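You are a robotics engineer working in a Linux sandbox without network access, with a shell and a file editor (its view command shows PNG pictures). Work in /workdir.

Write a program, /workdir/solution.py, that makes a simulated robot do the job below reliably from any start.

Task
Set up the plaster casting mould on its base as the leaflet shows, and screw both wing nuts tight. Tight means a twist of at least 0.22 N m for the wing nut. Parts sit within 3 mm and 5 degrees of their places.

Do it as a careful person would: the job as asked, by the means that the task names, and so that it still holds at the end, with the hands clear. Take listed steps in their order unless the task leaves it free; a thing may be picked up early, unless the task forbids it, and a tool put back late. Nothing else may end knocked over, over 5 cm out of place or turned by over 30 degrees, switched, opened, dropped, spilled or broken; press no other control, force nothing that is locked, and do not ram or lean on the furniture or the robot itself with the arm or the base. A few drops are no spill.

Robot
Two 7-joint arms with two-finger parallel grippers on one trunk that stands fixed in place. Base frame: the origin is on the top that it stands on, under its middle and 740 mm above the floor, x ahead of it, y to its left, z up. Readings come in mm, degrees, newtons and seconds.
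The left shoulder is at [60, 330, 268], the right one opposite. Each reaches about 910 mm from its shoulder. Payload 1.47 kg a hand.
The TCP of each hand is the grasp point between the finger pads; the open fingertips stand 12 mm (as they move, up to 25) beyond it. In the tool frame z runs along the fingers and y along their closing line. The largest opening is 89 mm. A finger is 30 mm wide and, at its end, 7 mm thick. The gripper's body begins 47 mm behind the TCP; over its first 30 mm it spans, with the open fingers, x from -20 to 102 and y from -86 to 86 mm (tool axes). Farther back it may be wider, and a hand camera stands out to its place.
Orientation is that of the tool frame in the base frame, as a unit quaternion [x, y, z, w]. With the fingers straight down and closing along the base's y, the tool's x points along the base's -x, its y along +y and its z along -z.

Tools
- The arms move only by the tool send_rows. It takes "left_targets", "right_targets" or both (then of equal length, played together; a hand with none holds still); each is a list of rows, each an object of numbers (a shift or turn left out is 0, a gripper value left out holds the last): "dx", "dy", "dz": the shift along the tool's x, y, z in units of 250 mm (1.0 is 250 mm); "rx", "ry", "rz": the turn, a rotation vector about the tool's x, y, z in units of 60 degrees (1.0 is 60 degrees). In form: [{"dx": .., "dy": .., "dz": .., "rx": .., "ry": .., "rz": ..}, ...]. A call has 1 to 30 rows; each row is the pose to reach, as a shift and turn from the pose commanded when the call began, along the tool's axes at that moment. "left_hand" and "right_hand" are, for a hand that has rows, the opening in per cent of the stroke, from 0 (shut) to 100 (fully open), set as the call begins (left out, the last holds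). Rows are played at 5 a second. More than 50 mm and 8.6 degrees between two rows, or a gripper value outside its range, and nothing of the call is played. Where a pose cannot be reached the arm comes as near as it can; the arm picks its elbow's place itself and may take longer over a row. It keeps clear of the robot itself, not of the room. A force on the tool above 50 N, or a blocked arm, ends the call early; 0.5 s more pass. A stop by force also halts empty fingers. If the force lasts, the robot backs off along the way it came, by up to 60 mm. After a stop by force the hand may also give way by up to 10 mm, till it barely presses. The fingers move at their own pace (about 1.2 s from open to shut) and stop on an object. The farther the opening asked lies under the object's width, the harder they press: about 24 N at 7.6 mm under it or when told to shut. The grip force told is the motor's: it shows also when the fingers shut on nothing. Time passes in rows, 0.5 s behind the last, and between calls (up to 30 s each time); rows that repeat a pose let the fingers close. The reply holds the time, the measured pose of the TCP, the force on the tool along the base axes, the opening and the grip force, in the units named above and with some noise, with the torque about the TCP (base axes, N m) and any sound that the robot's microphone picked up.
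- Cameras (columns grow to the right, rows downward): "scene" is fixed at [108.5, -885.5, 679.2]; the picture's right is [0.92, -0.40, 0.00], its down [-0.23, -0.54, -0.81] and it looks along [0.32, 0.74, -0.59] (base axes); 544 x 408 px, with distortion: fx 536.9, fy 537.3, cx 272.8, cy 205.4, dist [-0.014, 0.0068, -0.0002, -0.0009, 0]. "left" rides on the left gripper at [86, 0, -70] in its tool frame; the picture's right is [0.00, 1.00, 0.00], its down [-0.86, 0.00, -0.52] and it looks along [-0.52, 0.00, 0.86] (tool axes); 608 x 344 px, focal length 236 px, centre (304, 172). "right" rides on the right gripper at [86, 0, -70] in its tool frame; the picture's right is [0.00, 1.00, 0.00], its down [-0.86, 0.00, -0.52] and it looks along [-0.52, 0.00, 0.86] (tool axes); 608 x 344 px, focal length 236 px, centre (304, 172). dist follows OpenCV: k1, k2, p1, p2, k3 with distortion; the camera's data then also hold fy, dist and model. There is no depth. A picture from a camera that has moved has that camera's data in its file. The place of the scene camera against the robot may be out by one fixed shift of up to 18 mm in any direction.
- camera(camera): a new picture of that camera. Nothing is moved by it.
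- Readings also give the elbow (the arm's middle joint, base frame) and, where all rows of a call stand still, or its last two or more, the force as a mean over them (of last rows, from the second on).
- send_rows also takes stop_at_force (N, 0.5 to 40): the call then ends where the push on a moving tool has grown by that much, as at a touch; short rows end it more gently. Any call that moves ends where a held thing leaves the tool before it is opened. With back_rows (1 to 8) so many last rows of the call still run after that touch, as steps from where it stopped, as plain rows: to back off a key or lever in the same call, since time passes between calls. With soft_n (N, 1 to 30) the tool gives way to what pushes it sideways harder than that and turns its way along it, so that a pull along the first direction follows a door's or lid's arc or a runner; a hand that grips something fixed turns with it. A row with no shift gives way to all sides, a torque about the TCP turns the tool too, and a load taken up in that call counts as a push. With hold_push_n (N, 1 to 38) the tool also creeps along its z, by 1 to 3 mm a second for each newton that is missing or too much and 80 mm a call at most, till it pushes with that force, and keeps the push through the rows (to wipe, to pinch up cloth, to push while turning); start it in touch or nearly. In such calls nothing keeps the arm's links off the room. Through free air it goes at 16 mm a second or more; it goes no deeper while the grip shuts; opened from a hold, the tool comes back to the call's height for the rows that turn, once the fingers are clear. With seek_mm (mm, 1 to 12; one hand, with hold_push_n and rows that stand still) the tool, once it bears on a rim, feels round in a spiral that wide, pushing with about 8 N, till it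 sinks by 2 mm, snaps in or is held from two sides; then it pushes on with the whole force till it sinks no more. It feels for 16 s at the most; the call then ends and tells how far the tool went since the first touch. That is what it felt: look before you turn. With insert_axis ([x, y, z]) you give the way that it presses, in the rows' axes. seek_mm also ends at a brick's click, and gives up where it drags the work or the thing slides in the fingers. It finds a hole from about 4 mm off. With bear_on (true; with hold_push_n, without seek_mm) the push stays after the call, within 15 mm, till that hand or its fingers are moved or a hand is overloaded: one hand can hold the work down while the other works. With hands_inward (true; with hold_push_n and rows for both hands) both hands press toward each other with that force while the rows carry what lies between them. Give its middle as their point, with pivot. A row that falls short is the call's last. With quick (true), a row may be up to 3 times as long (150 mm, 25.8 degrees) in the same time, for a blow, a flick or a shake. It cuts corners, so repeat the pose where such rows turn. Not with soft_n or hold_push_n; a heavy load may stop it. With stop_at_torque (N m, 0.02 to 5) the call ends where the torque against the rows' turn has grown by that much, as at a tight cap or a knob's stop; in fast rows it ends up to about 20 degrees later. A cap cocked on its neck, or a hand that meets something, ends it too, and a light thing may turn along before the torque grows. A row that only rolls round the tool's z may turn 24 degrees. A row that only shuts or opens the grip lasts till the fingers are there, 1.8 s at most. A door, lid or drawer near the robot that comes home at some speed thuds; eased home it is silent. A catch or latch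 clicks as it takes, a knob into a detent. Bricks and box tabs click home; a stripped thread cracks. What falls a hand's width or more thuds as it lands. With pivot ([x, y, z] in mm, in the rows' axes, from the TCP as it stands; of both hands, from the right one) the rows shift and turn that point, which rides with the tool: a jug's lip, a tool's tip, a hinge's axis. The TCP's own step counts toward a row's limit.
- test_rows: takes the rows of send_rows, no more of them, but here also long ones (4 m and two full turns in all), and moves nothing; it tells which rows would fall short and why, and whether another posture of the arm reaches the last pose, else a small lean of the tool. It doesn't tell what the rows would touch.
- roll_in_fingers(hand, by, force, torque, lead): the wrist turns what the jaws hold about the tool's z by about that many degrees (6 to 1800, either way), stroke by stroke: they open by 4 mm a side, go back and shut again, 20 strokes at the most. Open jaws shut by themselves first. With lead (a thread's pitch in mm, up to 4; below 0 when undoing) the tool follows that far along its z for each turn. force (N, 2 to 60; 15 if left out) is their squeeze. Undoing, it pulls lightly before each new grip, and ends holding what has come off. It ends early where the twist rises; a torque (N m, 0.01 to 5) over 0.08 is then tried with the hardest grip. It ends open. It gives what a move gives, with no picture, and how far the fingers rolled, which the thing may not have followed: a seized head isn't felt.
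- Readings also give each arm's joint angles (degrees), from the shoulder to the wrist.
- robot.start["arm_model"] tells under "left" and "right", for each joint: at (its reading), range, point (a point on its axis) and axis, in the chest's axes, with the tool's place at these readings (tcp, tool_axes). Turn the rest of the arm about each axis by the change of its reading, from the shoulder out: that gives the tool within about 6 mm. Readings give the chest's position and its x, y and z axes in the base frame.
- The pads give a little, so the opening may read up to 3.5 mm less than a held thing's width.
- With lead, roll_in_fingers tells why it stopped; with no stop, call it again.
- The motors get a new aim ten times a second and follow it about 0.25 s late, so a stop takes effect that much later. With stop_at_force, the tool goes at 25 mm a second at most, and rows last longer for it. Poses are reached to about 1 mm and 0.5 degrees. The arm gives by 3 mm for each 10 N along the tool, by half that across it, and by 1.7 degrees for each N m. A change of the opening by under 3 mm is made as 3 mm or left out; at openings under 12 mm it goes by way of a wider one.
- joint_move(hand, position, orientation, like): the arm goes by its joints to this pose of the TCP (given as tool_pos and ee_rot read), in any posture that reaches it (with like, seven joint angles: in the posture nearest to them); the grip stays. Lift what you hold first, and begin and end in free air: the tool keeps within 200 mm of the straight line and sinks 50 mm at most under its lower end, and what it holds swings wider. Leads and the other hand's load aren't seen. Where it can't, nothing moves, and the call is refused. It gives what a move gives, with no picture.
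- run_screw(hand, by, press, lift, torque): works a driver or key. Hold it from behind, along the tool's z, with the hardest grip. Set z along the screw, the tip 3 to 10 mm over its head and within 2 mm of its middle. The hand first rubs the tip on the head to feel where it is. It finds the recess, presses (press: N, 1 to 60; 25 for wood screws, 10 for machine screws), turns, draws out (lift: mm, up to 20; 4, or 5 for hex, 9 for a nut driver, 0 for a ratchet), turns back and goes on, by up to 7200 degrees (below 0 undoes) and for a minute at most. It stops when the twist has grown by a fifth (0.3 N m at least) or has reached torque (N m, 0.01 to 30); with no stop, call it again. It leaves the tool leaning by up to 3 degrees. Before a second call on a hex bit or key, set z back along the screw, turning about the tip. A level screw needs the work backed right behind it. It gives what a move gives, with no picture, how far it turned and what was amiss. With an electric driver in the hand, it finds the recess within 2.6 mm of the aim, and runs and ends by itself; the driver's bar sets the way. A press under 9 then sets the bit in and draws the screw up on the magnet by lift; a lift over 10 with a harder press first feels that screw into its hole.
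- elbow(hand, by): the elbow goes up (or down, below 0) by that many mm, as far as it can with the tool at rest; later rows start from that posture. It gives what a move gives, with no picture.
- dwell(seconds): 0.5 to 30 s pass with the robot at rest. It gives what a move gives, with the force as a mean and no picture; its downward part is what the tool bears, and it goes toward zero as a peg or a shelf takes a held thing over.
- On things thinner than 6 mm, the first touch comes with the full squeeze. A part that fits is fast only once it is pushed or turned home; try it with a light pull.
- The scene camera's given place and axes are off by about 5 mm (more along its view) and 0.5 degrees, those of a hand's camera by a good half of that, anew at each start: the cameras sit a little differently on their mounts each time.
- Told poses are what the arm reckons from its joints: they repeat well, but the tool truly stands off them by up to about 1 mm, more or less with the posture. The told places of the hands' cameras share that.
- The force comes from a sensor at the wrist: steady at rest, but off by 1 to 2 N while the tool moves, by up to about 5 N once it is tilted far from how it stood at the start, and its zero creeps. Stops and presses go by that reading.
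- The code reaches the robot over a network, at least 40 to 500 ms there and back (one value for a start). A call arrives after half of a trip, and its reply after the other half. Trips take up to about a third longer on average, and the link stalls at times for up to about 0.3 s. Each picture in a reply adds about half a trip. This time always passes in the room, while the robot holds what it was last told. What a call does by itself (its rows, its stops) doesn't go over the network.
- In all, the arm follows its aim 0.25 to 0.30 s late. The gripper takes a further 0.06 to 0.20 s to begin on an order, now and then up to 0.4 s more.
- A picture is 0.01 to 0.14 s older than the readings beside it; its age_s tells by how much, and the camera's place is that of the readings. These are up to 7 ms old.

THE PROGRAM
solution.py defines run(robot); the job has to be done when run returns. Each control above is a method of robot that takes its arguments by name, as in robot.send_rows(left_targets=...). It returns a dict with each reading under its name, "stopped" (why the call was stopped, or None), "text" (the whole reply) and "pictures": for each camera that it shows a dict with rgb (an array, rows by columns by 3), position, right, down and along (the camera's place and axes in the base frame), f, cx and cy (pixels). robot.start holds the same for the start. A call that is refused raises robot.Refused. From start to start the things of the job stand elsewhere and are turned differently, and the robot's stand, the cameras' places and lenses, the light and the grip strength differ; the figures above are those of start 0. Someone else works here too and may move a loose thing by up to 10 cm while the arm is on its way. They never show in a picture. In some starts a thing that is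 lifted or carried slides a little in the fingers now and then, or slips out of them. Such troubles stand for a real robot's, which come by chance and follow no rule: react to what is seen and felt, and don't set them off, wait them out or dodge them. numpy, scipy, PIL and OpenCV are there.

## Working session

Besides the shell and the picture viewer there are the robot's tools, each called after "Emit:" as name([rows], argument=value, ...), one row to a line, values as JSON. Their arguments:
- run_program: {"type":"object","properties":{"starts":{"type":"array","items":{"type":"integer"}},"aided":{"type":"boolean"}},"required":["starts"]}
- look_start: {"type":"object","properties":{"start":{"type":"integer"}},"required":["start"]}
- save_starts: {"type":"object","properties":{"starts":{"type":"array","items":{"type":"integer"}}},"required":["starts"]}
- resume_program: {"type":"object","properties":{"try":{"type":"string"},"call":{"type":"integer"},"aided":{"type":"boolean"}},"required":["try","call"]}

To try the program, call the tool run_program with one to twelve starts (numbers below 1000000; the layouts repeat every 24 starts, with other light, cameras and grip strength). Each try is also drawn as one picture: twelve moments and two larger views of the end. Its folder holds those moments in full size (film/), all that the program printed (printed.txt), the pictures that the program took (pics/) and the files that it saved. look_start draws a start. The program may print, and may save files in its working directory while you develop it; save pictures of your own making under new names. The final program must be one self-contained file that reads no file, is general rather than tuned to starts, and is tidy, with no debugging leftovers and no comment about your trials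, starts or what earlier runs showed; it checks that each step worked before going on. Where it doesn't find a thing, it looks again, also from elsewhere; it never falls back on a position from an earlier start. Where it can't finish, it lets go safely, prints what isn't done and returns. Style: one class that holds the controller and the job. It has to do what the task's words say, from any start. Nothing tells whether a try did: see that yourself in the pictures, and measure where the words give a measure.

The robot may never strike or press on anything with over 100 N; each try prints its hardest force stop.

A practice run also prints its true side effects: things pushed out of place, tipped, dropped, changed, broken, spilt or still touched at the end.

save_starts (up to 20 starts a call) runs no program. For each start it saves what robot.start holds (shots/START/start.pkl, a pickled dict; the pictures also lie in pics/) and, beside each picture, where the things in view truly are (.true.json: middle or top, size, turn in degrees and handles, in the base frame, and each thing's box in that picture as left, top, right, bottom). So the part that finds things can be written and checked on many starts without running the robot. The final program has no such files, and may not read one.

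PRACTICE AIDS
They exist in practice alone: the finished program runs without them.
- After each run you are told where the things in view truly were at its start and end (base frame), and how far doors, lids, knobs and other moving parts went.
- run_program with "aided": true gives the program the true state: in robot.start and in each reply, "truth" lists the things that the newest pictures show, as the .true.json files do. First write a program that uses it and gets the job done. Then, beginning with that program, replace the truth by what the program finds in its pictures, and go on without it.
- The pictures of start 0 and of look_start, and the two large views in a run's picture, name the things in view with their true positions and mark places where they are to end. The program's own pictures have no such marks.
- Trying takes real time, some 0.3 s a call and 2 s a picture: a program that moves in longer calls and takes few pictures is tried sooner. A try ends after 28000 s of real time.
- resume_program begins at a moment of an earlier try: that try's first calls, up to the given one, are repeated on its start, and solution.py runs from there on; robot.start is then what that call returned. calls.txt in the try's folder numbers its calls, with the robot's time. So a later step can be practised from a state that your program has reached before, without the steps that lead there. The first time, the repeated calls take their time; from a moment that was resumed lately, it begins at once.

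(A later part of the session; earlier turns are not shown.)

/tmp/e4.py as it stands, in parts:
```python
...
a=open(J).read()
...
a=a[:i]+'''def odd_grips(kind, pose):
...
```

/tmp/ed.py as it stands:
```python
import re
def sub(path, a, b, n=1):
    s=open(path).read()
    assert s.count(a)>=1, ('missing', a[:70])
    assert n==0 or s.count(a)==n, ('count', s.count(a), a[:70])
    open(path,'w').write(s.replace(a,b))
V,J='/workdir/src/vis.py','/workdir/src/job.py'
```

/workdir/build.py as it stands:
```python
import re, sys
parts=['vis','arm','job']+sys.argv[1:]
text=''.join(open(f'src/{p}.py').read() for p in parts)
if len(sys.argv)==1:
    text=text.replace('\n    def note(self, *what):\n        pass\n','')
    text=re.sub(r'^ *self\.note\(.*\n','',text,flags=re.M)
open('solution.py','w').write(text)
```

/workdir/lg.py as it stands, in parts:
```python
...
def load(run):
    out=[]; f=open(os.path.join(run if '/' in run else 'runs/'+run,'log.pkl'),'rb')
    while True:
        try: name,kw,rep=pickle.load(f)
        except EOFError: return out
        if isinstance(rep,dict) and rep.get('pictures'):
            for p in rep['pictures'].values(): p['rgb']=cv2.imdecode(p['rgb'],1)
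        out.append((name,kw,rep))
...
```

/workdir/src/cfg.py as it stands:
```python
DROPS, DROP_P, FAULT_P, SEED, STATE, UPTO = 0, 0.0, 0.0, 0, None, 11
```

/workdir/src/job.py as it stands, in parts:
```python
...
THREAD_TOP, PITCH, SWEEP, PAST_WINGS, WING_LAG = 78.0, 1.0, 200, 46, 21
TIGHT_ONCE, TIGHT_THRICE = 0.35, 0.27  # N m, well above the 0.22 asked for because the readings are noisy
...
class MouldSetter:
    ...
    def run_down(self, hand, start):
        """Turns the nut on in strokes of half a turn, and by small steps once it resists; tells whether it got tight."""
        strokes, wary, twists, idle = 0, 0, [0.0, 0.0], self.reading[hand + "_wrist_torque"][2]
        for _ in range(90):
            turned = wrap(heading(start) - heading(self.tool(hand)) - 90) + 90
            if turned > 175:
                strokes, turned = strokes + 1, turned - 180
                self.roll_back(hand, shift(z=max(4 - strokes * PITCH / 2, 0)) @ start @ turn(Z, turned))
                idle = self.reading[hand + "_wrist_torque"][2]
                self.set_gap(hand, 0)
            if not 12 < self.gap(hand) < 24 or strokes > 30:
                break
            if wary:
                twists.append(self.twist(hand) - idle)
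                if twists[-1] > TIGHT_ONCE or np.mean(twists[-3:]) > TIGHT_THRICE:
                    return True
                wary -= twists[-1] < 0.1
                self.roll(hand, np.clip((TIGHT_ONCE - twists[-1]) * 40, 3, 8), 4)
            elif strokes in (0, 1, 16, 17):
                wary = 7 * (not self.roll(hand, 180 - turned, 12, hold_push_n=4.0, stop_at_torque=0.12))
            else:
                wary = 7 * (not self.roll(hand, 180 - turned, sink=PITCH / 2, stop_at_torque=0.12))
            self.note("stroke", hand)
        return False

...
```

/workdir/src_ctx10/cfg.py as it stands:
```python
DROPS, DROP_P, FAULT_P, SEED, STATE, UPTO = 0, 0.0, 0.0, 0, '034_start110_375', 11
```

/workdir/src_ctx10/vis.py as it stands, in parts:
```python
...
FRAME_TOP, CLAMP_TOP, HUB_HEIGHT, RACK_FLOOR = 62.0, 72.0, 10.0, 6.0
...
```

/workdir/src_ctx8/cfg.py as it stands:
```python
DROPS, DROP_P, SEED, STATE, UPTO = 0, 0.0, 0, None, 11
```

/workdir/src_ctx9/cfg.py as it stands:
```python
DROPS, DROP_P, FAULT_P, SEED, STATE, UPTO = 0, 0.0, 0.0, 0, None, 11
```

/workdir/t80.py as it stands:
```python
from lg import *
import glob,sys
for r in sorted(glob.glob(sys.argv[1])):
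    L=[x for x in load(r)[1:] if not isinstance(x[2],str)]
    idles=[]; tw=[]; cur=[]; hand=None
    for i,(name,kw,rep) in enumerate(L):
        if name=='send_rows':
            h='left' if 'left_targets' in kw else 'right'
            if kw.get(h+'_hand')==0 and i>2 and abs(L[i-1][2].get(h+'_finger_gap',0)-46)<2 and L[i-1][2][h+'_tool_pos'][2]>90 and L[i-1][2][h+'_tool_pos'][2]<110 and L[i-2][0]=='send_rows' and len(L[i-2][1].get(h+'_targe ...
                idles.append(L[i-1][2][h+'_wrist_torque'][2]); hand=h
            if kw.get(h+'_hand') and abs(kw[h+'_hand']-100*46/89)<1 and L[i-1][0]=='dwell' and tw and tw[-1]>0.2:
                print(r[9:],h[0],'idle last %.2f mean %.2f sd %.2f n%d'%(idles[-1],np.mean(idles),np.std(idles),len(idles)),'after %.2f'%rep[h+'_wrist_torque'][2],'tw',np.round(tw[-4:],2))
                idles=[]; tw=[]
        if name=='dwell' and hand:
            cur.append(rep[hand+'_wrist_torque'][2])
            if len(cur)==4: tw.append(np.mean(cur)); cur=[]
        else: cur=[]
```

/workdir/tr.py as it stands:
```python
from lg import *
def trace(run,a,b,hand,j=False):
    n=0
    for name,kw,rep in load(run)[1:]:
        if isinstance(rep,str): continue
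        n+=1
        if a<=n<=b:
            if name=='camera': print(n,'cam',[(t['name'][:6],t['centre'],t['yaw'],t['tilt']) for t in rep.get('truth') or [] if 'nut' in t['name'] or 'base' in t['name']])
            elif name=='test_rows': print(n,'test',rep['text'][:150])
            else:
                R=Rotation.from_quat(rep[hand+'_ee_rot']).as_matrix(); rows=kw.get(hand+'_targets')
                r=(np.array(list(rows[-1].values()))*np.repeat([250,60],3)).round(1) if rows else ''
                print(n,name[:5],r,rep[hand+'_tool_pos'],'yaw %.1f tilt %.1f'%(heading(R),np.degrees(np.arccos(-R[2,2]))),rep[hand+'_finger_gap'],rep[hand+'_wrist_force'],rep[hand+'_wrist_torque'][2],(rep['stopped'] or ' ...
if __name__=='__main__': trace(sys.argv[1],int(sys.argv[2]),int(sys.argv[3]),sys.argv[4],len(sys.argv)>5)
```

```bash
cd /workdir; grep -n -E "twist|stroke" runs/042_start132/log.txt | sed -n 10,26p | cut -c1-140; grep -n -E "twist|stroke" runs/042_start131/log.txt | tail -12 | cut -c1-140
```

```text
150:#360 stroke [ 225.2 -232.1   99.3  -32.9] [0.3, 0.6, -0.9] [-0.02, -0.07, 0.01] 15.2
151:#365 stroke [ 225.2 -231.6   99.6  -32.8] [0.1, 0.0, -0.7] [0.03, -0.08, -0.03] 15.2
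152:#370 stroke [ 225.  -231.8   99.7  -33.4] [-3.5, 2.0, -0.5] [0.03, -0.05, 0.03] 15.2
153:#375 stroke [ 225.4 -232.6   99.7  110.7] [0.0, -1.0, -0.1] [0.05, -0.1, -0.08] 16.0
154:#379 twist [-0.03  0.   -0.02  0.02]
155:#380 stroke [ 225.3 -232.4   99.6  103. ] [-0.9, 0.5, -0.3] [0.02, -0.12, 0.05] 16.0
156:#384 twist [-0.05 -0.05 -0.03 -0.06]
157:#385 stroke [ 225.3 -232.4   99.5   95.2] [-0.6, 0.3, -0.6] [0.02, -0.06, 0.0] 15.2
158:#389 twist [-0.1  -0.04 -0.09 -0.09]
159:#390 stroke [ 225.4 -232.3   99.5   88.1] [0.1, -0.2, -0.7] [0.07, -0.03, 0.53] 15.6
160:#394 twist [0.38 0.32 0.36 0.38]
178:#437 stroke [239.9  -8.9 104.1  28.1] [-2.9, -2.8, 3.4] [0.05, -0.04, 0.03] 15.6
179:#442 stroke [241.1  -8.3 103.   28.2] [-2.4, -0.6, 2.0] [0.1, -0.03, 0.02] 15.2
180:#447 stroke [241.5  -8.4 102.3  28.2] [-0.8, -0.3, -0.9] [0.07, -0.09, 0.0] 15.2
181:#452 stroke [241.8  -8.  101.7  28.2] [-0.3, -0.5, -0.9] [0.05, -0.1, 0.03] 15.2
182:#457 stroke [241.5  -8.2 101.2  28.1] [-0.7, -0.2, -0.8] [0.07, -0.06, 0.03] 15.2
183:#462 stroke [241.9  -8.  101.2  28.1] [0.1, -0.4, -0.8] [0.02, -0.08, 0.03] 15.2
187:#474 stroke [ 107.6  -60.3   99.4 -130.8] [0.3, -0.4, 0.6] [0.08, -0.1, -0.04] 16.0
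188:#479 stroke [ 107.5  -60.8  100.  -130.6] [-3.5, 2.1, 1.4] [0.04, -0.06, 0.01] 15.2
189:#484 stroke [ 108.1  -60.4  100.4 -130.5] [0.0, 3.4, 1.8] [-0.02, -0.06, -0.02] 15.2
190:#489 stroke [ 108.2  -60.8   98.7 -130.5] [-0.9, 0.2, 0.7] [-0.06, -0.05, -0.06] 15.2
191:#494 stroke [108.4 -61.1 100.   14. ] [-0.3, 0.4, 0.6] [0.02, -0.02, -0.08] 16.0
192:#498 twist [-0.03 -0.05 -0.04 -0.02]
193:#499 stroke [108.1 -61.1 100.    6.4] [-0.7, -0.3, 0.4] [-0.02, -0.09, -0.03] 15.6
194:#503 twist [-0.13 -0.06 -0.06 -0.13]
195:#504 stroke [108.3 -61.1 100.   -1.7] [-0.1, -0.2, 0.7] [-0.02, -0.01, -0.03] 15.2
196:#508 twist [-0.09 -0.14 -0.06 -0.03]
197:#509 stroke [108.3 -61.1 100.   -8.7] [-1.8, 0.0, 0.9] [0.05, -0.25, 0.56] 15.6
198:#513 twist [0.41 0.21 0.35 0.32]
```

```bash
cd /workdir; python - <<'E'
exec(open('/tmp/ed.py').read())
sub(J,'''                strokes, turned = strokes + 1, turned - 180
''','''                strokes, turned = strokes + 1, turned - 180
                self.tried["half turns"] += 1
''')
sub(J,'''np.mean(twists[-3:]) > TIGHT_THRICE:
                    return True
''','''np.mean(twists[-3:]) > TIGHT_THRICE:
                    return self.tried["half turns"] * PITCH / 2 > 0.7 * (THREAD_TOP - CLAMP_TOP)
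''')
sub(J,'''        """Turns the nut on in strokes of half a turn, and by small steps once it resists; tells whether it got tight."""
''','''        """Turns the nut on in strokes of half a turn, and by small steps once it resists.

        Tells whether it got tight, and only after enough turns to have come down onto its clamp."""
''')
E
echo "DROPS, DROP_P, FAULT_P, SEED, STATE, UPTO = 0, 0.0, 1.0, 0, None, 11" > src/cfg.py; python build.py dev cfg main
```

```text
(no output)
```

Emit:
run_program(starts=[160,161,162,163,164,165], aided=true)

```text
start 160: the program ran to its end; ended at 1367 s after 642 calls; force stops 0; side effects: none; picture: runs/043_start160/film.png
truly, at the start (base frame, mm): mould base middle [226.0, -114.0, 44.0], turned 179.0 degrees; pink bead mould middle [415.0, 201.0, 10.0], turned -155.0 degrees; blue dentil mould middle [256.0, 152.0, 10.0], turned 7.0 degrees; long board middle [417.0, -115.0, 31.0], turned -90.0 degrees; long board middle [457.0, -115.0, 31.0], turned -90.0 degrees; long board middle [497.0, -115.0, 31.0], turned -90.0 degrees; end board middle [280.0, -304.0, 28.0], turned 0.0 degrees; clamp block middle [457.0, -256.0, 27.0], turned 143.0 degrees; end board middle [280.0, -346.0, 28.0], turned 0.0 degrees; clamp block middle [448.0, -410.0, 27.0], turned 17.0 degrees; wing nut middle [447.0, 22.0, 8.0], turned -158.0 degrees; wing nut middle [88.0, 165.0, 8.0], turned 120.0 degrees; mould leaflet middle [624.0, -115.0, 133.0], turned -90.0 degrees
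truly, at the end (base frame, mm): mould base middle [226.0, -115.0, 44.0], turned 179.0 degrees; pink bead mould middle [226.0, -144.0, 28.0], turned -1.0 degrees; blue dentil mould middle [227.0, -86.0, 28.0], turned -1.0 degrees; long board middle [227.0, -115.0, 38.0], turned 179.0 degrees; long board middle [228.0, -57.0, 38.0], turned 179.0 degrees; long board middle [226.0, -173.0, 38.0], turned 179.0 degrees; end board middle [157.0, -113.0, 40.0], turned 89.0 degrees; clamp block middle [323.0, -115.0, 45.0], turned 178.0 degrees; end board middle [297.0, -116.0, 40.0], turned -91.0 degrees; clamp block middle [131.0, -113.0, 45.0], turned -1.0 degrees; wing nut middle [114.0, -113.0, 82.0], turned -44.0 degrees; wing nut middle [338.0, -116.0, 82.0], turned 75.0 degrees; dimmer knob middle [320.0, 344.0, 7.0], turned -90.0 degrees; dimmer knob middle [260.0, 344.0, 7.0], turned -90.0 degrees; dimmer knob middle [320.0, 290.0, 7.0], turned -90.0 degrees; dimmer knob middle [260.0, 290.0, 7.0], turned -90.0 degrees
END t 1366.6 real 1079 cpu 223 setbacks 4 drops 0 The mould is set up and both wing nuts are tight.

start 161: the program ran to its end; ended at 1377 s after 602 calls; force stops 0; side effects: none; picture: runs/043_start161/film.png
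truly, at the start (base frame, mm): mould base middle [269.0, -321.0, 44.0], turned -94.0 degrees; pink bead mould middle [307.0, -116.0, 10.0], turned 2.0 degrees; blue dentil mould middle [221.0, -6.0, 10.0], turned 124.0 degrees; long board middle [417.0, -315.0, 31.0], turned -90.0 degrees; long board middle [457.0, -315.0, 31.0], turned -90.0 degrees; long board middle [497.0, -315.0, 31.0], turned -90.0 degrees; end board middle [280.0, -504.0, 28.0], turned 0.0 degrees; clamp block middle [435.0, -457.0, 27.0], turned 161.0 degrees; end board middle [280.0, -546.0, 28.0], turned 0.0 degrees; clamp block middle [412.0, -528.0, 27.0], turned -157.0 degrees; wing nut middle [413.0, -76.0, 8.0], turned 41.0 degrees; wing nut middle [409.0, -154.0, 8.0], turned 7.0 degrees; dimmer knob middle [320.0, 90.0, 7.0], turned -90.0 degrees; dimmer knob middle [320.0, 144.0, 7.0], turned -90.0 degrees; mould leaflet middle [624.0, -315.0, 133.0], turned -90.0 degrees
truly, at the end (base frame, mm): mould base middle [268.0, -319.0, 44.0], turned -94.0 degrees; pink bead mould middle [240.0, -317.0, 28.0], turned 86.0 degrees; blue dentil mould middle [298.0, -321.0, 28.0], turned 86.0 degrees; long board middle [211.0, -314.0, 38.0], turned -94.0 degrees; long board middle [327.0, -322.0, 38.0], turned 86.0 degrees; long board middle [269.0, -318.0, 38.0], turned 86.0 degrees; end board middle [274.0, -247.0, 40.0], turned -4.0 degrees; clamp block middle [276.0, -223.0, 45.0], turned -94.0 degrees; end board middle [263.0, -389.0, 40.0], turned 176.0 degrees; clamp block middle [261.0, -414.0, 45.0], turned 86.0 degrees; wing nut middle [277.0, -207.0, 82.0], turned 43.0 degrees; wing nut middle [260.0, -430.0, 82.0], turned 38.0 degrees; grid frame middle [363.0, 344.0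, 4.0], turned -90.0 degrees; dimmer module middle [359.0, 552.0, 22.0], turned -90.0 degrees; cover plate middle [447.0, 337.0, 10.0], turned -90.0 degrees; red switch middle [426.0, 552.0, 19.0], turned -90.0 degrees
END t 1377.2 real 1049 cpu 210 setbacks 4 drops 0 The mould is set up and both wing nuts are tight.

start 162: the program ran to its end; ended at 1149 s after 556 calls; force stops 0; side effects: none; picture: runs/043_start162/film.png
truly, at the start (base frame, mm): mould base middle [208.0, -114.0, 44.0], turned 6.0 degrees; pink bead mould middle [158.0, 38.0, 10.0], turned -7.0 degrees; blue dentil mould middle [99.0, 151.0, 10.0], turned -89.0 degrees; long board middle [417.0, -115.0, 31.0], turned -90.0 degrees; long board middle [457.0, -115.0, 31.0], turned -90.0 degrees; long board middle [497.0, -115.0, 31.0], turned -90.0 degrees; end board middle [280.0, -304.0, 28.0], turned 0.0 degrees; clamp block middle [408.0, -291.0, 27.0], turned -83.0 degrees; end board middle [280.0, -346.0, 28.0], turned 0.0 degrees; clamp block middle [483.0, -278.0, 27.0], turned 63.0 degrees; wing nut middle [302.0, 209.0, 8.0], turned 40.0 degrees; wing nut middle [378.0, 229.0, 8.0], turned -77.0 degrees; mould leaflet middle [624.0, -115.0, 133.0], turned -90.0 degrees
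truly, at the end (base frame, mm): mould base middle [207.0, -112.0, 44.0], turned 6.0 degrees; pink bead mould middle [204.0, -83.0, 28.0], turned -174.0 degrees; blue dentil mould middle [209.0, -141.0, 28.0], turned -174.0 degrees; long board middle [201.0, -54.0, 38.0], turned 6.0 degrees; long board middle [213.0, -169.0, 38.0], turned -174.0 degrees; long board middle [207.0, -112.0, 38.0], turned 6.0 degrees; end board middle [137.0, -119.0, 40.0], turned 96.0 degrees; clamp block middle [110.0, -121.0, 45.0], turned 5.0 degrees; end board middle [277.0, -104.0, 40.0], turned 96.0 degrees; clamp block middle [303.0, -102.0, 45.0], turned -174.0 degrees; wing nut middle [95.0, -123.0, 82.0], turned -95.0 degrees; wing nut middle [318.0, -101.0, 82.0], turned -39.0 degrees; dimmer knob middle [320.0, 344.0, 7.0], turned -90.0 degrees; dimmer knob middle [260.0, 344.0, 7.0], turned -90.0 degrees; dimmer knob middle [320.0, 290.0, 7.0], turned -90.0 degrees; dimmer knob middle [260.0, 290.0, 7.0], turned -90.0 degrees
END t 1149.2 real 917 cpu 173 setbacks 2 drops 0 The mould is set up and both wing nuts are tight.

start 163: the program ran to its end; ended at 1124 s after 579 calls; force stops 0; side effects: none; picture: runs/043_start163/film.png
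truly, at the start (base frame, mm): mould base middle [247.0, -122.0, 44.0], turned -75.0 degrees; pink bead mould middle [293.0, 113.0, 10.0], turned -17.0 degrees; blue dentil mould middle [55.0, 140.0, 10.0], turned -119.0 degrees; long board middle [417.0, -115.0, 31.0], turned -90.0 degrees; long board middle [457.0, -115.0, 31.0], turned -90.0 degrees; long board middle [497.0, -115.0, 31.0], turned -90.0 degrees; end board middle [280.0, -304.0, 28.0], turned 0.0 degrees; clamp block middle [295.0, -393.0, 27.0], turned -12.0 degrees; end board middle [280.0, -346.0, 28.0], turned 0.0 degrees; clamp block middle [411.0, -367.0, 27.0], turned -151.0 degrees; wing nut middle [418.0, 257.0, 8.0], turned 169.0 degrees; wing nut middle [484.0, 121.0, 8.0], turned 16.0 degrees; mould leaflet middle [624.0, -115.0, 133.0], turned -90.0 degrees
truly, at the end (base frame, mm): mould base middle [247.0, -121.0, 44.0], turned -76.0 degrees; pink bead mould middle [219.0, -128.0, 28.0], turned -76.0 degrees; blue dentil mould middle [276.0, -113.0, 28.0], turned 104.0 degrees; long board middle [191.0, -135.0, 38.0], turned -76.0 degrees; long board middle [304.0, -106.0, 38.0], turned -76.0 degrees; long board middle [248.0, -121.0, 38.0], turned 104.0 degrees; end board middle [265.0, -189.0, 40.0], turned -166.0 degrees; clamp block middle [224.0, -28.0, 45.0], turned -75.0 degrees; end board middle [231.0, -52.0, 40.0], turned 14.0 degrees; clamp block middle [272.0, -214.0, 45.0], turned 105.0 degrees; wing nut middle [220.0, -13.0, 82.0], turned 0.0 degrees; wing nut middle [275.0, -230.0, 82.0], turned 121.0 degrees; dimmer knob middle [260.0, 344.0, 7.0], turned -90.0 degrees; dimmer knob middle [260.0, 290.0, 7.0], turned -90.0 degrees; cover plate middle [447.0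, 537.0, 10.0], turned -90.0 degrees; switch leaflet middle [624.0, 540.0, 133.0], turned -90.0 degrees
END t 1123.8 real 884 cpu 181 setbacks 3 drops 0 The mould is set up and both wing nuts are tight.

start 164: the program ran to its end; ended at 1550 s after 689 calls; force stops 0; side effects: none; picture: runs/043_start164/film.png
truly, at the start (base frame, mm): mould base middle [282.0, -174.0, 44.0], turned -79.0 degrees; pink bead mould middle [253.0, 180.0, 10.0], turned 2.0 degrees; blue dentil mould middle [283.0, 106.0, 10.0], turned -2.0 degrees; long board middle [417.0, -165.0, 31.0], turned -90.0 degrees; long board middle [457.0, -165.0, 31.0], turned -90.0 degrees; long board middle [497.0, -165.0, 31.0], turned -90.0 degrees; end board middle [280.0, -354.0, 28.0], turned 0.0 degrees; clamp block middle [220.0, -433.0, 27.0], turned -169.0 degrees; end board middle [280.0, -396.0, 28.0], turned 0.0 degrees; clamp block middle [451.0, -319.0, 27.0], turned -27.0 degrees; wing nut middle [419.0, 63.0, 8.0], turned 51.0 degrees; wing nut middle [120.0, -78.0, 8.0], turned 132.0 degrees; mould leaflet middle [624.0, -180.0, 133.0], turned -90.0 degrees; dimmer knob middle [320.0, 240.0, 7.0], turned -90.0 degrees
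truly, at the end (base frame, mm): mould base middle [282.0, -174.0, 44.0], turned -80.0 degrees; pink bead mould middle [254.0, -179.0, 28.0], turned 100.0 degrees; blue dentil mould middle [312.0, -170.0, 28.0], turned 100.0 degrees; long board middle [226.0, -184.0, 38.0], turned -80.0 degrees; long board middle [340.0, -164.0, 38.0], turned 100.0 degrees; long board middle [283.0, -174.0, 38.0], turned 100.0 degrees; end board middle [271.0, -105.0, 40.0], turned 10.0 degrees; clamp block middle [266.0, -79.0, 45.0], turned -80.0 degrees; end board middle [295.0, -244.0, 40.0], turned 10.0 degrees; clamp block middle [299.0, -269.0, 45.0], turned 100.0 degrees; wing nut middle [263.0, -64.0, 82.0], turned -96.0 degrees; wing nut middle [301.0, -285.0, 82.0], turned -139.0 degrees; dimmer knob middle [320.0, 294.0, 7.0], turned -90.0 degrees; dimmer knob middle [260.0, 294.0, 7.0], turned -90.0 degrees; grid frame middle [363.0, 494.0, 4.0], turned -90.0 degrees; cover plate middle [447.0, 487.0, 10.0], turned -90.0 degrees
END t 1549.9 real 1146 cpu 249 setbacks 7 drops 0 The mould is set up and both wing nuts are tight.

start 165: the program ran to its end; ended at 1373 s after 602 calls; force stops 0; side effects: none; picture: runs/043_start165/film.png
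truly, at the start (base frame, mm): mould base middle [254.0, -193.0, 44.0], turned -92.0 degrees; pink bead mould middle [432.0, 125.0, 10.0], turned -30.0 degrees; blue dentil mould middle [161.0, 77.0, 10.0], turned -4.0 degrees; long board middle [417.0, -215.0, 31.0], turned -90.0 degrees; long board middle [457.0, -215.0, 31.0], turned -90.0 degrees; long board middle [497.0, -215.0, 31.0], turned -90.0 degrees; end board middle [280.0, -404.0, 28.0], turned 0.0 degrees; clamp block middle [442.0, -424.0, 27.0], turned 131.0 degrees; end board middle [280.0, -446.0, 28.0], turned 0.0 degrees; clamp block middle [346.0, -498.0, 27.0], turned 141.0 degrees; wing nut middle [386.0, -64.0, 8.0], turned -55.0 degrees; wing nut middle [280.0, 10.0, 8.0], turned -109.0 degrees; mould leaflet middle [623.0, -227.0, 133.0], turned -91.0 degrees; dimmer knob middle [320.0, 190.0, 7.0], turned -90.0 degrees; dimmer knob middle [260.0, 190.0, 7.0], turned -90.0 degrees; dimmer knob middle [320.0, 244.0, 7.0], turned -90.0 degrees
truly, at the end (base frame, mm): mould base middle [255.0, -195.0, 44.0], turned -93.0 degrees; pink bead mould middle [227.0, -194.0, 28.0], turned 87.0 degrees; blue dentil mould middle [285.0, -197.0, 28.0], turned 87.0 degrees; long board middle [256.0, -196.0, 38.0], turned 87.0 degrees; long board middle [198.0, -192.0, 38.0], turned 87.0 degrees; long board middle [314.0, -199.0, 38.0], turned -93.0 degrees; end board middle [252.0, -266.0, 40.0], turned -3.0 degrees; clamp block middle [250.0, -292.0, 45.0], turned 87.0 degrees; end board middle [260.0, -125.0, 40.0], turned 177.0 degrees; clamp block middle [261.0, -98.0, 45.0], turned -93.0 degrees; wing nut middle [249.0, -307.0, 82.0], turned -139.0 degrees; wing nut middle [262.0, -83.0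, 82.0], turned -139.0 degrees; grid frame middle [363.0, 444.0, 4.0], turned -90.0 degrees; cover plate middle [447.0, 437.0, 10.0], turned -90.0 degrees; dimmer knob middle [320.0, 244.0, 7.0], turned -90.0 degrees; dimmer knob middle [260.0, 244.0, 7.0], turned -90.0 degrees
END t 1373.1 real 1000 cpu 180 setbacks 3 drops 0 The mould is set up and both wing nuts are tight.
```

```bash
cd /workdir; for r in runs/043_start*; do echo "== $r"; grep -E "Setback|INJECTED|thud|HANDOVER" $r/log.txt | sed -E 's/ +/ /g' | cut -c1-110; done; python t80.py 'runs/043_*'
```

```text
== runs/043_start160
#49 INJECTED insert
Setback: injected insert
#143 INJECTED confirm
Setback: injected confirm
#325 INJECTED loose
Setback: injected loose
Setback: the wing nut is not where it was
== runs/043_start161
Setback: the long board doesn't seem to sit in its place
#129 INJECTED insert
Setback: injected insert
#262 INJECTED confirm
Setback: injected confirm
#379 INJECTED loose
Setback: injected loose
== runs/043_start162
#237 INJECTED confirm
Setback: injected confirm
#295 INJECTED loose
Setback: injected loose
== runs/043_start163
#122 INJECTED confirm
Setback: injected confirm
#178 INJECTED insert
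Setback: injected insert
#329 INJECTED loose
Setback: injected loose
== runs/043_start164
#74 INJECTED confirm
Setback: injected confirm
#104 INJECTED insert
Setback: injected insert
#355 INJECTED loose
Setback: injected loose
Setback: the wing nut is not where it was
Setback: the wing nut can't be brought to its place
Setback: the wing nut is not where it was
Setback: no grip on the wing nut is within reach
== runs/043_start165
#121 INJECTED confirm
Setback: injected confirm
#153 INJECTED insert
Setback: injected insert
#471 INJECTED loose
Setback: injected loose
start160 r idle last -0.01 mean -0.00 sd 0.01 n11 after 0.00 tw [0.18 0.24 0.33 0.39]
start160 r idle last 0.01 mean 0.01 sd 0.01 n12 after 0.00 tw [0.23 0.27 0.31 0.34]
start161 r idle last -0.01 mean -0.01 sd 0.01 n11 after -0.01 tw [0.16 0.26 0.31 0.38]
start161 r idle last 0.00 mean -0.00 sd 0.01 n12 after 0.00 tw [0.16 0.23 0.28 0.3 ]
start162 r idle last 0.00 mean 0.00 sd 0.00 n11 after 0.00 tw [0.15 0.25 0.32 0.35]
start162 r idle last -0.02 mean -0.01 sd 0.01 n12 after -0.01 tw [-0.11  0.26  0.29  0.36]
start163 r idle last 0.02 mean 0.02 sd 0.00 n11 after 0.02 tw [0.19 0.29 0.28 0.31]
start163 l idle last 0.00 mean 0.01 sd 0.01 n12 after 0.02 tw [-0.08  0.31  0.32  0.3 ]
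start164 r idle last 0.00 mean -0.00 sd 0.00 n11 after 0.00 tw [0.2  0.27 0.29 0.33]
start164 r idle last 0.01 mean 0.01 sd 0.00 n12 after 0.01 tw [0.24 0.26 0.33 0.3 ]
start165 l idle last 0.02 mean 0.02 sd 0.00 n12 after 0.01 tw [0.24 0.3  0.28 0.36]
start165 r idle last -0.02 mean -0.02 sd 0.01 n11 after -0.02 tw [0.18 0.26 0.32 0.29]
```

```bash
cd /workdir; grep -v -E "stroke|twist" runs/043_start164/log.txt | sed -n '/INJECTED loose/,$p' | sed -E 's/ +/ /g' | cut -c1-170 | head -70; echo; grep -v -E "stroke|twist" runs/043_start160/log.txt | sed -n '/INJECTED loose/,$p' | sed -E 's/ +/ /g' | cut -c1-170 | head -16
```

```text
#355 INJECTED loose
#355 LOSE wing nut [ 303.2 -284.3 80.9 -79.5]
Setback: injected loose
#369 FIND base [ 283. -174.5 -0. 100.3] tilt0 0.78 [0.78 0.35]
#369 FIND wing nut [ 302.7 -285. 73.2 120.1] tilt1 0.70 [0.7 0.7]
#369 INSPECT [0.8 0.77 0.86 0.78 0.77 0.81 0.87]
#373 follow [ 303. -285.1 73.2 120.2] 0.00 wing nut [0.68 0.68]
#375 follow [ 303.1 -285. 73.2 120.3] 0.01 wing nut [0.68 0.68]
#426 follow [ 282.7 -174.7 -0. 100.1] 0.00 base [0.79 0.79 0.34]
TAKE wing nut right grip [ -0. 17. 16. -69. 69. 69.] gap 58 cost 4.7 #426
#431 follow [410.6 68.2 8. 52.6] 0.00 wing nut [0.73 0.73 0.48]
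#433 FIND wing nut [460.3 20.6 8. 19.1] tilt90 0.46 [0.26 0.23]
#433 LOSE wing nut [410.6 68.2 8. 52.6]
Setback: the wing nut is not where it was
#448 FIND wing nut [460.9 20.3 8. 19.8] tilt90 0.69 [0.65 0.64]
TAKE wing nut left grip [ 0. 17. 16. -69. 69. 69.] gap 58 cost 4.8 #448
#452 FIND wing nut [462.2 20.7 8. 16.3] tilt90 0.63 [0.63 0.39]
#452 follow [461.4 20.8 8. 18.8] 0.01 wing nut [0.63 0.63 0.39]
#454 FIND wing nut [460.3 19.7 8.1 24.5] tilt91 0.59 [0.58 0.37]
#454 follow [461.5 20.7 8. 18.8] 0.02 wing nut [0.59 0.58 0.37]
#461 held [ 4.9 0.2 5.8 0. -30.1 0. ]
Setback: the wing nut can't be brought to its place
TAKE wing nut right grip [ -0. 17. 16. -69. 69. 69.] gap 58 cost 5.7 #467
#471 FIND wing nut [461.1 22. 8. 17.9] tilt90 0.62 [0.62 0.38]
#471 follow [461.6 21.7 8. 16.6] -0.02 wing nut [0.62 0.62 0.38]
#473 FIND wing nut [460.5 20.7 8. 22.2] tilt90 0.55 [0.53 0.34]
#473 follow [461.8 21.6 8. 16.1] 0.04 wing nut [0.55 0.53 0.34]
#480 held [-0.5 0.6 0. 0. -0. 1. ]
#482 held [-0.1 0.2 0. 0. -0. 1. ]
TAKE wing nut right grip [-0. 0. 27. 0. -0. 0.] gap 38 cost 5.5 #486
#490 FIND wing nut [318.8 10.5 0. 139.5] tilt0 0.42 [0.39 0.08]
#490 LOSE wing nut [310. 32. 0. 0.]
Setback: the wing nut is not where it was
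#504 FIND wing nut [ 309.7 19.1 11.4 -171.4] tilt118 0.65 [0.64 0.64]
#504 INSPECT [0.78 0.79 0.87 0.78 0.78 0.82 0.86]
#504 LOSE wing nut [ 309.7 19.1 11.4 -171.4]
Setback: no grip on the wing nut is within reach
#516 FIND base [ 282.6 -175.4 -0. 99.8] tilt0 0.82 [0.82 0.53]
#516 FIND wing nut [310.3 18.8 12. 8.3] tilt122 0.63 [0.63 0.51]
#516 INSPECT [0.79 0.79 0.87 0.8 0.79 0.82 0.85]
TAKE wing nut left grip [ -0. 18. 5. -92. -92. -51.] gap 58 cost 4.8 #516
#520 FIND wing nut [310.2 19.2 12. 7.9] tilt122 0.48 [0.48 0.32]
#520 follow [310.2 19.2 12. 7.9] 0.00 wing nut [0.48 0.48 0.32]
#522 FIND wing nut [309.7 24.3 11.9 9. ] tilt122 0.49 [0.48 0.21]
#522 follow [309.3 23.4 12. 10.4] 0.06 wing nut [0.49 0.48 0.21]
#529 held [-1. -1.5 0. 0. 0. -1. ]
#531 held [-3.2 2. -0. -0. 0. 1. ]
TAKE wing nut right grip [ -0. 17. 16. -69. 69. 69.] gap 58 cost 5.7 #535
#540 follow [ 362.8 33.5 7.7 -128.7] 0.39 wing nut [0.7 0.68 0.33]
#542 follow [ 362.6 32.6 7.9 -133.4] 0.08 wing nut [0.72 0.7 0.4 ]
#549 held [-0.5 -1. 0. -0. 0. -1. ]
#551 held [-0.1 -0.3 0. 0. 0. -1. ]
TAKE wing nut right grip [ 0. -0. 27. 0. -0. 180.] gap 38 cost 5.5 #555
#559 follow [310.2 26. 0. 15. ] 0.28 wing nut [0.7 0.43]
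TAKE wing nut right grip [-0. 0. 27. 0. -0. 0.] gap 38 cost 6.4 #559
#562 follow [310.2 26.2 -0. 14. ] 0.00 wing nut [0.71 0.71]
#564 follow [310.3 26.5 0. 14.4] -0.01 wing nut [0.71 0.71 0.22]
#571 held [-0.2 -0.2 -0. -0. 0. 0.9]
#571 follow [ 282.3 -175.5 -0. 100. ] -0.08 base [0.71 0.71 0.32]
#573 held [ 0. 0.2 -0. 0. 0. -0.6]
#573 follow [ 282.1 -175.1 -0. 100. ] 0.01 base [0.79 0.79 0.79]
#575 peck short 7.7 [0.8, -1.3, 0.8]
#576 seek short 3.5 [0.9, -1.2, 0.7]
#674 follow [ 282.9 -175. -0. 99.9] 0.00 base [0.78 0.78 0.4 ]
#688 FIND base [ 282.3 -174.6 -0.1 99.8] tilt0 0.78 [0.78 0.31]
#688 INSPECT [0.79 0.75 0.85 0.75 0.75 0.82 0.83]
The mould is set up and both wing nuts are tight.

#325 INJECTED loose
#325 LOSE wing nut [ 113.8 -113.4 78.5 -0.6]
Setback: injected loose
#339 FIND base [ 225.5 -114.3 0.4 -0.5] tilt0 0.79 [0.79 0.4 ]
#339 FIND wing nut [ 113.4 -113.2 77.3 -178.7] tilt1 0.73 [0.73 0.73]
#339 INSPECT [0.87 0.81 0.81 0.79 0.79 0.86 0.83]
#343 follow [ 113.7 -113.1 77.3 -178.8] 0.00 wing nut [0.74 0.74]
#345 follow [ 113.8 -113.3 77.3 -178.7] 0.00 wing nut [0.78 0.78]
#436 follow [ 225.3 -114.4 0.4 -0.5] 0.00 base [0.79 0.79 0.44]
TAKE wing nut left grip [ 0. 21. 21. -36. -36. -85.] gap 58 cost 17.6 #436
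 REFUSED joint_move it found no way there; nothing moved
 REFUSED joint_move it found no way there; nothing moved
TAKE wing nut left grip [ 0. 21. 27. -36. -36. -85.] gap 58 cost 23.2 #441
 REFUSED joint_move it found no way there; nothing moved
 REFUSED joint_move it found no way there; nothing moved
TAKE wing nut left grip [ 1. 20. 10. -89. -12. 12.] gap 41 cost 10.3 #443
```

```bash
cd /workdir; python tr.py 043_start164 450 466 left 2>/dev/null | sed -E "s/\('mould ', [^)]*\), //; s/\('wing n', \[30[0-9]\.0, -28[^)]*\)//" | cut -c1-190; python tr.py 043_start164 473 490 right 2>/dev/null | sed -E "s/\('mould ', [^)]*\), //; s/\('wing n', \[30[0-9]\.0, -28[^)]*\)//" | cut -c1-190
```

```text
450 joint  [466.3, 5.4, 210.2] yaw -70.3 tilt 0.3 57.6 [0.2, -0.7, -0.3] -0.02  
451 test every row is in reach
452 cam [('wing n', [464.0, 12.0, 7.0], 17.0, 121), ]
453 send_ [ -0.3  -0.3 149.   -0.    0.    1. ] [466.6, 5.9, 61.4] yaw -71.3 tilt 0.3 57.6 [0.4, -0.3, -0.2] -0.02  
454 cam [('wing n', [464.0, 12.0, 7.0], 17.0, 121), ]
455 send_ [ 0.1 -0.1  0.   0.   0.  -0. ] [466.5, 5.9, 61.2] yaw -71.3 tilt 0.4 57.6 [0.1, -0.6, -0.4] -0.02  
456 send_ [-0.  -0.  36.4 -0.   0.  -0. ] [467.1, 5.5, 24.3] yaw -71.3 tilt 0.4 57.6 [0.6, -0.6, -0.4] -0.01  
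457 send_ [0. 0. 0. 0. 0. 0.] [466.4, 6.0, 24.8] yaw -71.3 tilt 0.2 36.0 [0.6, -0.9, 0.4] -0.01  
458 send_ [   0.1    0.  -185.4    0.    -0.    -0. ] [466.4, 5.6, 210.5] yaw -71.3 tilt 0.2 36.0 [0.5, -0.4, -0.3] -0.02  
459 joint  [412.2, 126.9, 210.2] yaw 89.7 tilt 60.0 36.0 [0.5, -0.8, -0.2] 0.09  
460 test every row is in reach
461 cam [('wing n', [412.0, 139.0, 194.0], -180.0, 61), ]
462 joint  [466.9, 5.6, 210.3] yaw -71.0 tilt 0.2 36.0 [0.4, -0.6, -0.5] -0.02  
463 send_ [ -0.1  -0.  105.4  -0.   -0.    0. ] [466.4, 5.5, 104.6] yaw -71.0 tilt 0.2 36.0 [0.3, -0.7, -0.4] -0.01  
464 send_ [-0. -0. 55.  0. -0. -0.] [466.4, 5.7, 49.7] yaw -71.0 tilt 0.2 36.0 [0.4, -0.7, -0.4] -0.02  
465 send_ [-0. -0. 29.  0.  0. -0.] [466.9, 5.3, 24.9] yaw -71.0 tilt 0.2 36.0 [0.3, -0.5, 0.2] -0.02 stopped in row 19 (left hand): the force 
466 send_ [0. 0. 0. 0. 0. 0.] [466.9, 5.3, 24.8] yaw -71.0 tilt 0.2 50.0 [0.4, -0.7, -0.3] -0.02  
473 cam [('wing n', [465.0, 13.0, 7.0], 19.0, 121), ]
474 send_ [ 0.1  0.  -0.   0.   0.   0.5] [466.1, 5.9, 60.9] yaw -73.7 tilt 0.2 58.5 [0.7, -0.9, 0.8] 0.0  
475 send_ [ 0.1 -0.  36.5  0.   0.   0. ] [466.0, 5.8, 24.7] yaw -73.7 tilt 0.2 58.5 [0.2, -0.8, 0.8] 0.0  
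476 send_ [0. 0. 0. 0. 0. 0.] [466.1, 5.9, 25.0] yaw -73.7 tilt 0.2 36.0 [0.4, -0.6, 0.9] 0.0  
477 send_ [  -0.3   -0.  -185.5    0.     0.     0. ] [465.8, 6.2, 210.0] yaw -73.7 tilt 0.2 36.0 [0.1, -0.8, 0.7] 0.0  
478 joint  [309.5, 32.7, 209.7] yaw -89.6 tilt 60.1 36.0 [0.8, -0.9, -0.4] -0.1  
479 test every row is in reach
480 cam [('wing n', [310.0, 21.0, 194.0], 1.0, 61), ]
481 send_ [-106.3   -0.6   61.7   -0.     0.    -1. ] [310.4, 32.2, 87.0] yaw -87.8 tilt 59.8 36.0 [0.4, -1.0, 0.2] -0.05  
482 cam [('wing n', [310.0, 21.0, 72.0], 2.0, 61), ]
483 send_ [-30.2  -0.7  17.5  -0.    0.   -1. ] [310.6, 32.5, 52.2] yaw -85.9 tilt 60.1 36.0 [0.6, -1.0, 0.4] -0.08  
484 send_ [-25.1  -0.9  14.5  -0.    0.   -0. ] [310.5, 32.8, 27.3] yaw -86.0 tilt 60.0 36.0 [0.5, -1.0, 0.9] -0.06 stopped in row 19 (right hand): the forc 
485 send_ [0. 0. 0. 0. 0. 0.] [310.5, 32.8, 27.2] yaw -86.0 tilt 60.0 50.0 [0.6, -1.0, 0.4] -0.07  
486 send_ [158.1   5.5 -91.4   0.   -0.    0. ] [310.4, 31.9, 210.2] yaw -85.9 tilt 60.0 50.0 [0.2, -1.5, 0.6] -0.02  
487 send_ [0. 0. 0. 0. 0. 0.] [310.6, 32.4, 210.0] yaw -85.9 tilt 60.1 38.1 [0.5, -1.3, 0.4] -0.06  
488 joint  [310.0, 32.1, 209.8] yaw -180.0 tilt 0.3 38.1 [0.6, -0.7, 0.6] 0.0  
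489 test every row is in reach
490 cam [('wing n', [311.0, 11.0, 7.0], 8.0, 121), ]
```

```bash
cd /workdir; export OMP_NUM_THREADS=1 OPENBLAS_NUM_THREADS=1; python - <<'E'
from lg import *
import cv2
n=0; ims=[]
for name,kw,rep in load('043_start164')[1:]:
    if isinstance(rep,str): continue
    n+=1
    if name=='camera' and n in (454,461,473,480):
        p=list(rep['pictures'].values())[0]; im=p['rgb']
        if im.ndim<3: im=cv2.imdecode(im,1)
        ims.append(im[...,::-1])
cv2.imwrite('v/a.png',np.vstack([np.hstack(ims[:2]),np.hstack(ims[2:])]))
E
```

```text
(no output)
```

View /workdir/v/a.png

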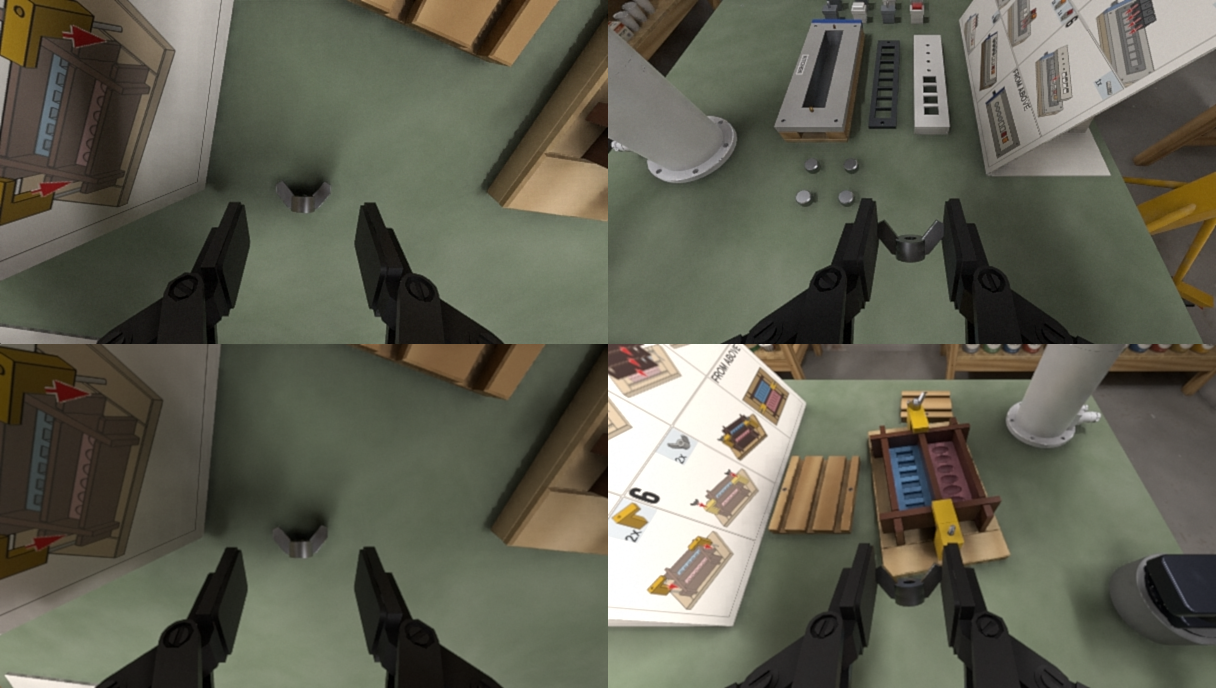

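```bash
cd /workdir; cat lg.py | head -60; cat t48.py | head -50
```

```text
import pickle,time,json,glob,sys,os
exec(open('src/vis.py').read()+open('src/arm.py').read()+open('src/job.py').read())
np.set_printoptions(precision=2,suppress=True,linewidth=200)
def load(run):
    out=[]; f=open(os.path.join(run if '/' in run else 'runs/'+run,'log.pkl'),'rb')
    while True:
        try: name,kw,rep=pickle.load(f)
        except EOFError: return out
        if isinstance(rep,dict) and rep.get('pictures'):
            for p in rep['pictures'].values(): p['rgb']=cv2.imdecode(p['rgb'],1)
        out.append((name,kw,rep))
class Fake:
    class Refused(Exception): pass
    def __init__(s,log): s.log=log; s.i=1; s.start=log[0][2]; s.n=0; s.truth=s.start.get('truth')
    def __getattr__(s,name):
        def call(**kw):
            n,k,rep=s.log[s.i]; s.i+=1; s.n+=1
            assert n==name,(n,name,s.i)
            if isinstance(rep,str): raise s.Refused(rep)
            if name=='camera': s.truth=rep.get('truth')
            return rep
        return call
def views_of(log,misfit=None):
    job=MouldSetter(Fake(log)); out=[]; last=log[0][2]
    for i,(n,kw,rep) in enumerate(log):
        if n=='camera':
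            h=kw['camera']
            if h not in job.bench: job.bench[h]=bench_colour([rep['pictures'][h],log[0][2]['pictures'][h]])
            v=make_view(rep['pictures'][h],job.bench[h],job.camera[h],(misfit or job.misfit)[h],last[h+'_finger_gap']); v.hand=h; v.truth=rep.get('truth'); v.i=i; v.n=sum(not isinstance(r[2],str) for r in log[1:i+1]); out.append(v)
        elif isinstance(rep,dict) and 'left_finger_gap' in rep: last=rep
    return job,out
def draw(view,items=(),scale=3,crop=True,pad=20,gamma=1.2,size=None,blockers=()):
    im=np.clip(255*(view.rgb[...,::-1]/255)**(1/gamma),0,255).astype(np.uint8)
    P=[]
    for shape,pose in items:
        p,a,o,*_=edges_in_view(view,shape,pose,blockers)
        P.append((project(view,carry(pose,p)),o))
    lo=np.array([0,0]);hi=np.array(im.shape[1::-1])
    if crop and P:
        allp=np.vstack([p for p,o in P])
        if len(allp): lo=np.maximum(allp.min(0)-pad,0).astype(int); hi=np.minimum(allp.max(0)+pad,hi).astype(int)
    if size: scale=min(size[0]/(hi-lo)[0],size[1]/(hi-lo)[1])
    im=cv2.resize(im[lo[1]:hi[1],lo[0]:hi[0]],None,fx=scale,fy=scale,interpolation=cv2.INTER_CUBIC)
    for p,o in P:
        for q,k in zip(p,o):
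            c=((q-lo+0.5)*scale-0.5); cv2.circle(im,(int(round(c[0])),int(round(c[1]))),1 if scale>2 else 0,(255,255,0) if k else (255,0,255),-1)
    if size:
        out=np.zeros((size[1],size[0],3),np.uint8); h,w=min(im.shape[0],size[1]),min(im.shape[1],size[0]); out[:h,:w]=im[:h,:w]; im=out
    return im
def tile(ims,cols,out='v/a.png',labels=None):
    ims=[i.copy() for i in ims]
    if labels:
        for i,l in zip(ims,labels): cv2.putText(i,str(l),(3,12),0,0.42,(0,255,255),1)
    while len(ims)%cols: ims.append(ims[0]*0)
    cv2.imwrite(out,np.vstack([np.hstack(ims[i:i+cols]) for i in range(0,len(ims),cols)]))
def ps(T): return np.r_[T[:3,3],heading(T)]

TNAME={'mould base':'base','pink bead mould':'pink','blue dentil mould':'blue','long board':'long','end board':'end','clamp block':'clamp','wing nut':'nut','mould leaflet':'leaflet'}
def true_pose(t):
    n=TNAME.get(t['name']); c=t['centre']; z=t['foot_top_z'][0]
from lg import *
def short(run,n=45):
    out=[]; f=open(run+'/log.pkl','rb')
    for _ in range(n):
        try: name,kw,rep=pickle.load(f)
        except EOFError: break
        if isinstance(rep,dict) and rep.get('pictures'):
            for p in rep['pictures'].values(): p['rgb']=cv2.imdecode(p['rgb'],1)
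        out.append((name,kw,rep))
    return out
if __name__=='__main__':
  for run in sys.argv[1:]:
    job,V=views_of(short(run)); V=V[:12]; calib(job,V)
    T=all_truth(V); K={'pink':PINK,'blue':BLUE,'base':FOOT,'clamp':BLOCK}
    T=[(K[n],p) for n,p in T if n in K]
    for h in HANDS:
        W=[v for v in V if v.hand==h]
        fs=np.concatenate([finger_equations(v,1.5)[2] for v in W]).mean()
        likely=np.array([6,6,6,1,1,1]); total=step_of(job.misfit[h])/likely
        for reach in (7,4,3,2,1.5):
            for v in W: v.pose=v.told@nudge(total*likely)
            eq=[all_equations(W,k,p,[(STUDS,p)] if k is FOOT else [],reach) for k,p in T]
            e,w,s,bp,bc=map(np.concatenate,zip(*eq)); S=bc*likely
            total+=np.linalg.solve(S.T@(S*w[:,None])+np.eye(6),S.T@(e*w)-total)
        d=total*likely-step_of(job.misfit[h]); print(run[14:],h[0],'fs %.2f'%fs,'d %.1f %.1f'%(length(d[:3]),length(d[3:])),'%.2f'%s.mean(),end=' | ')
```

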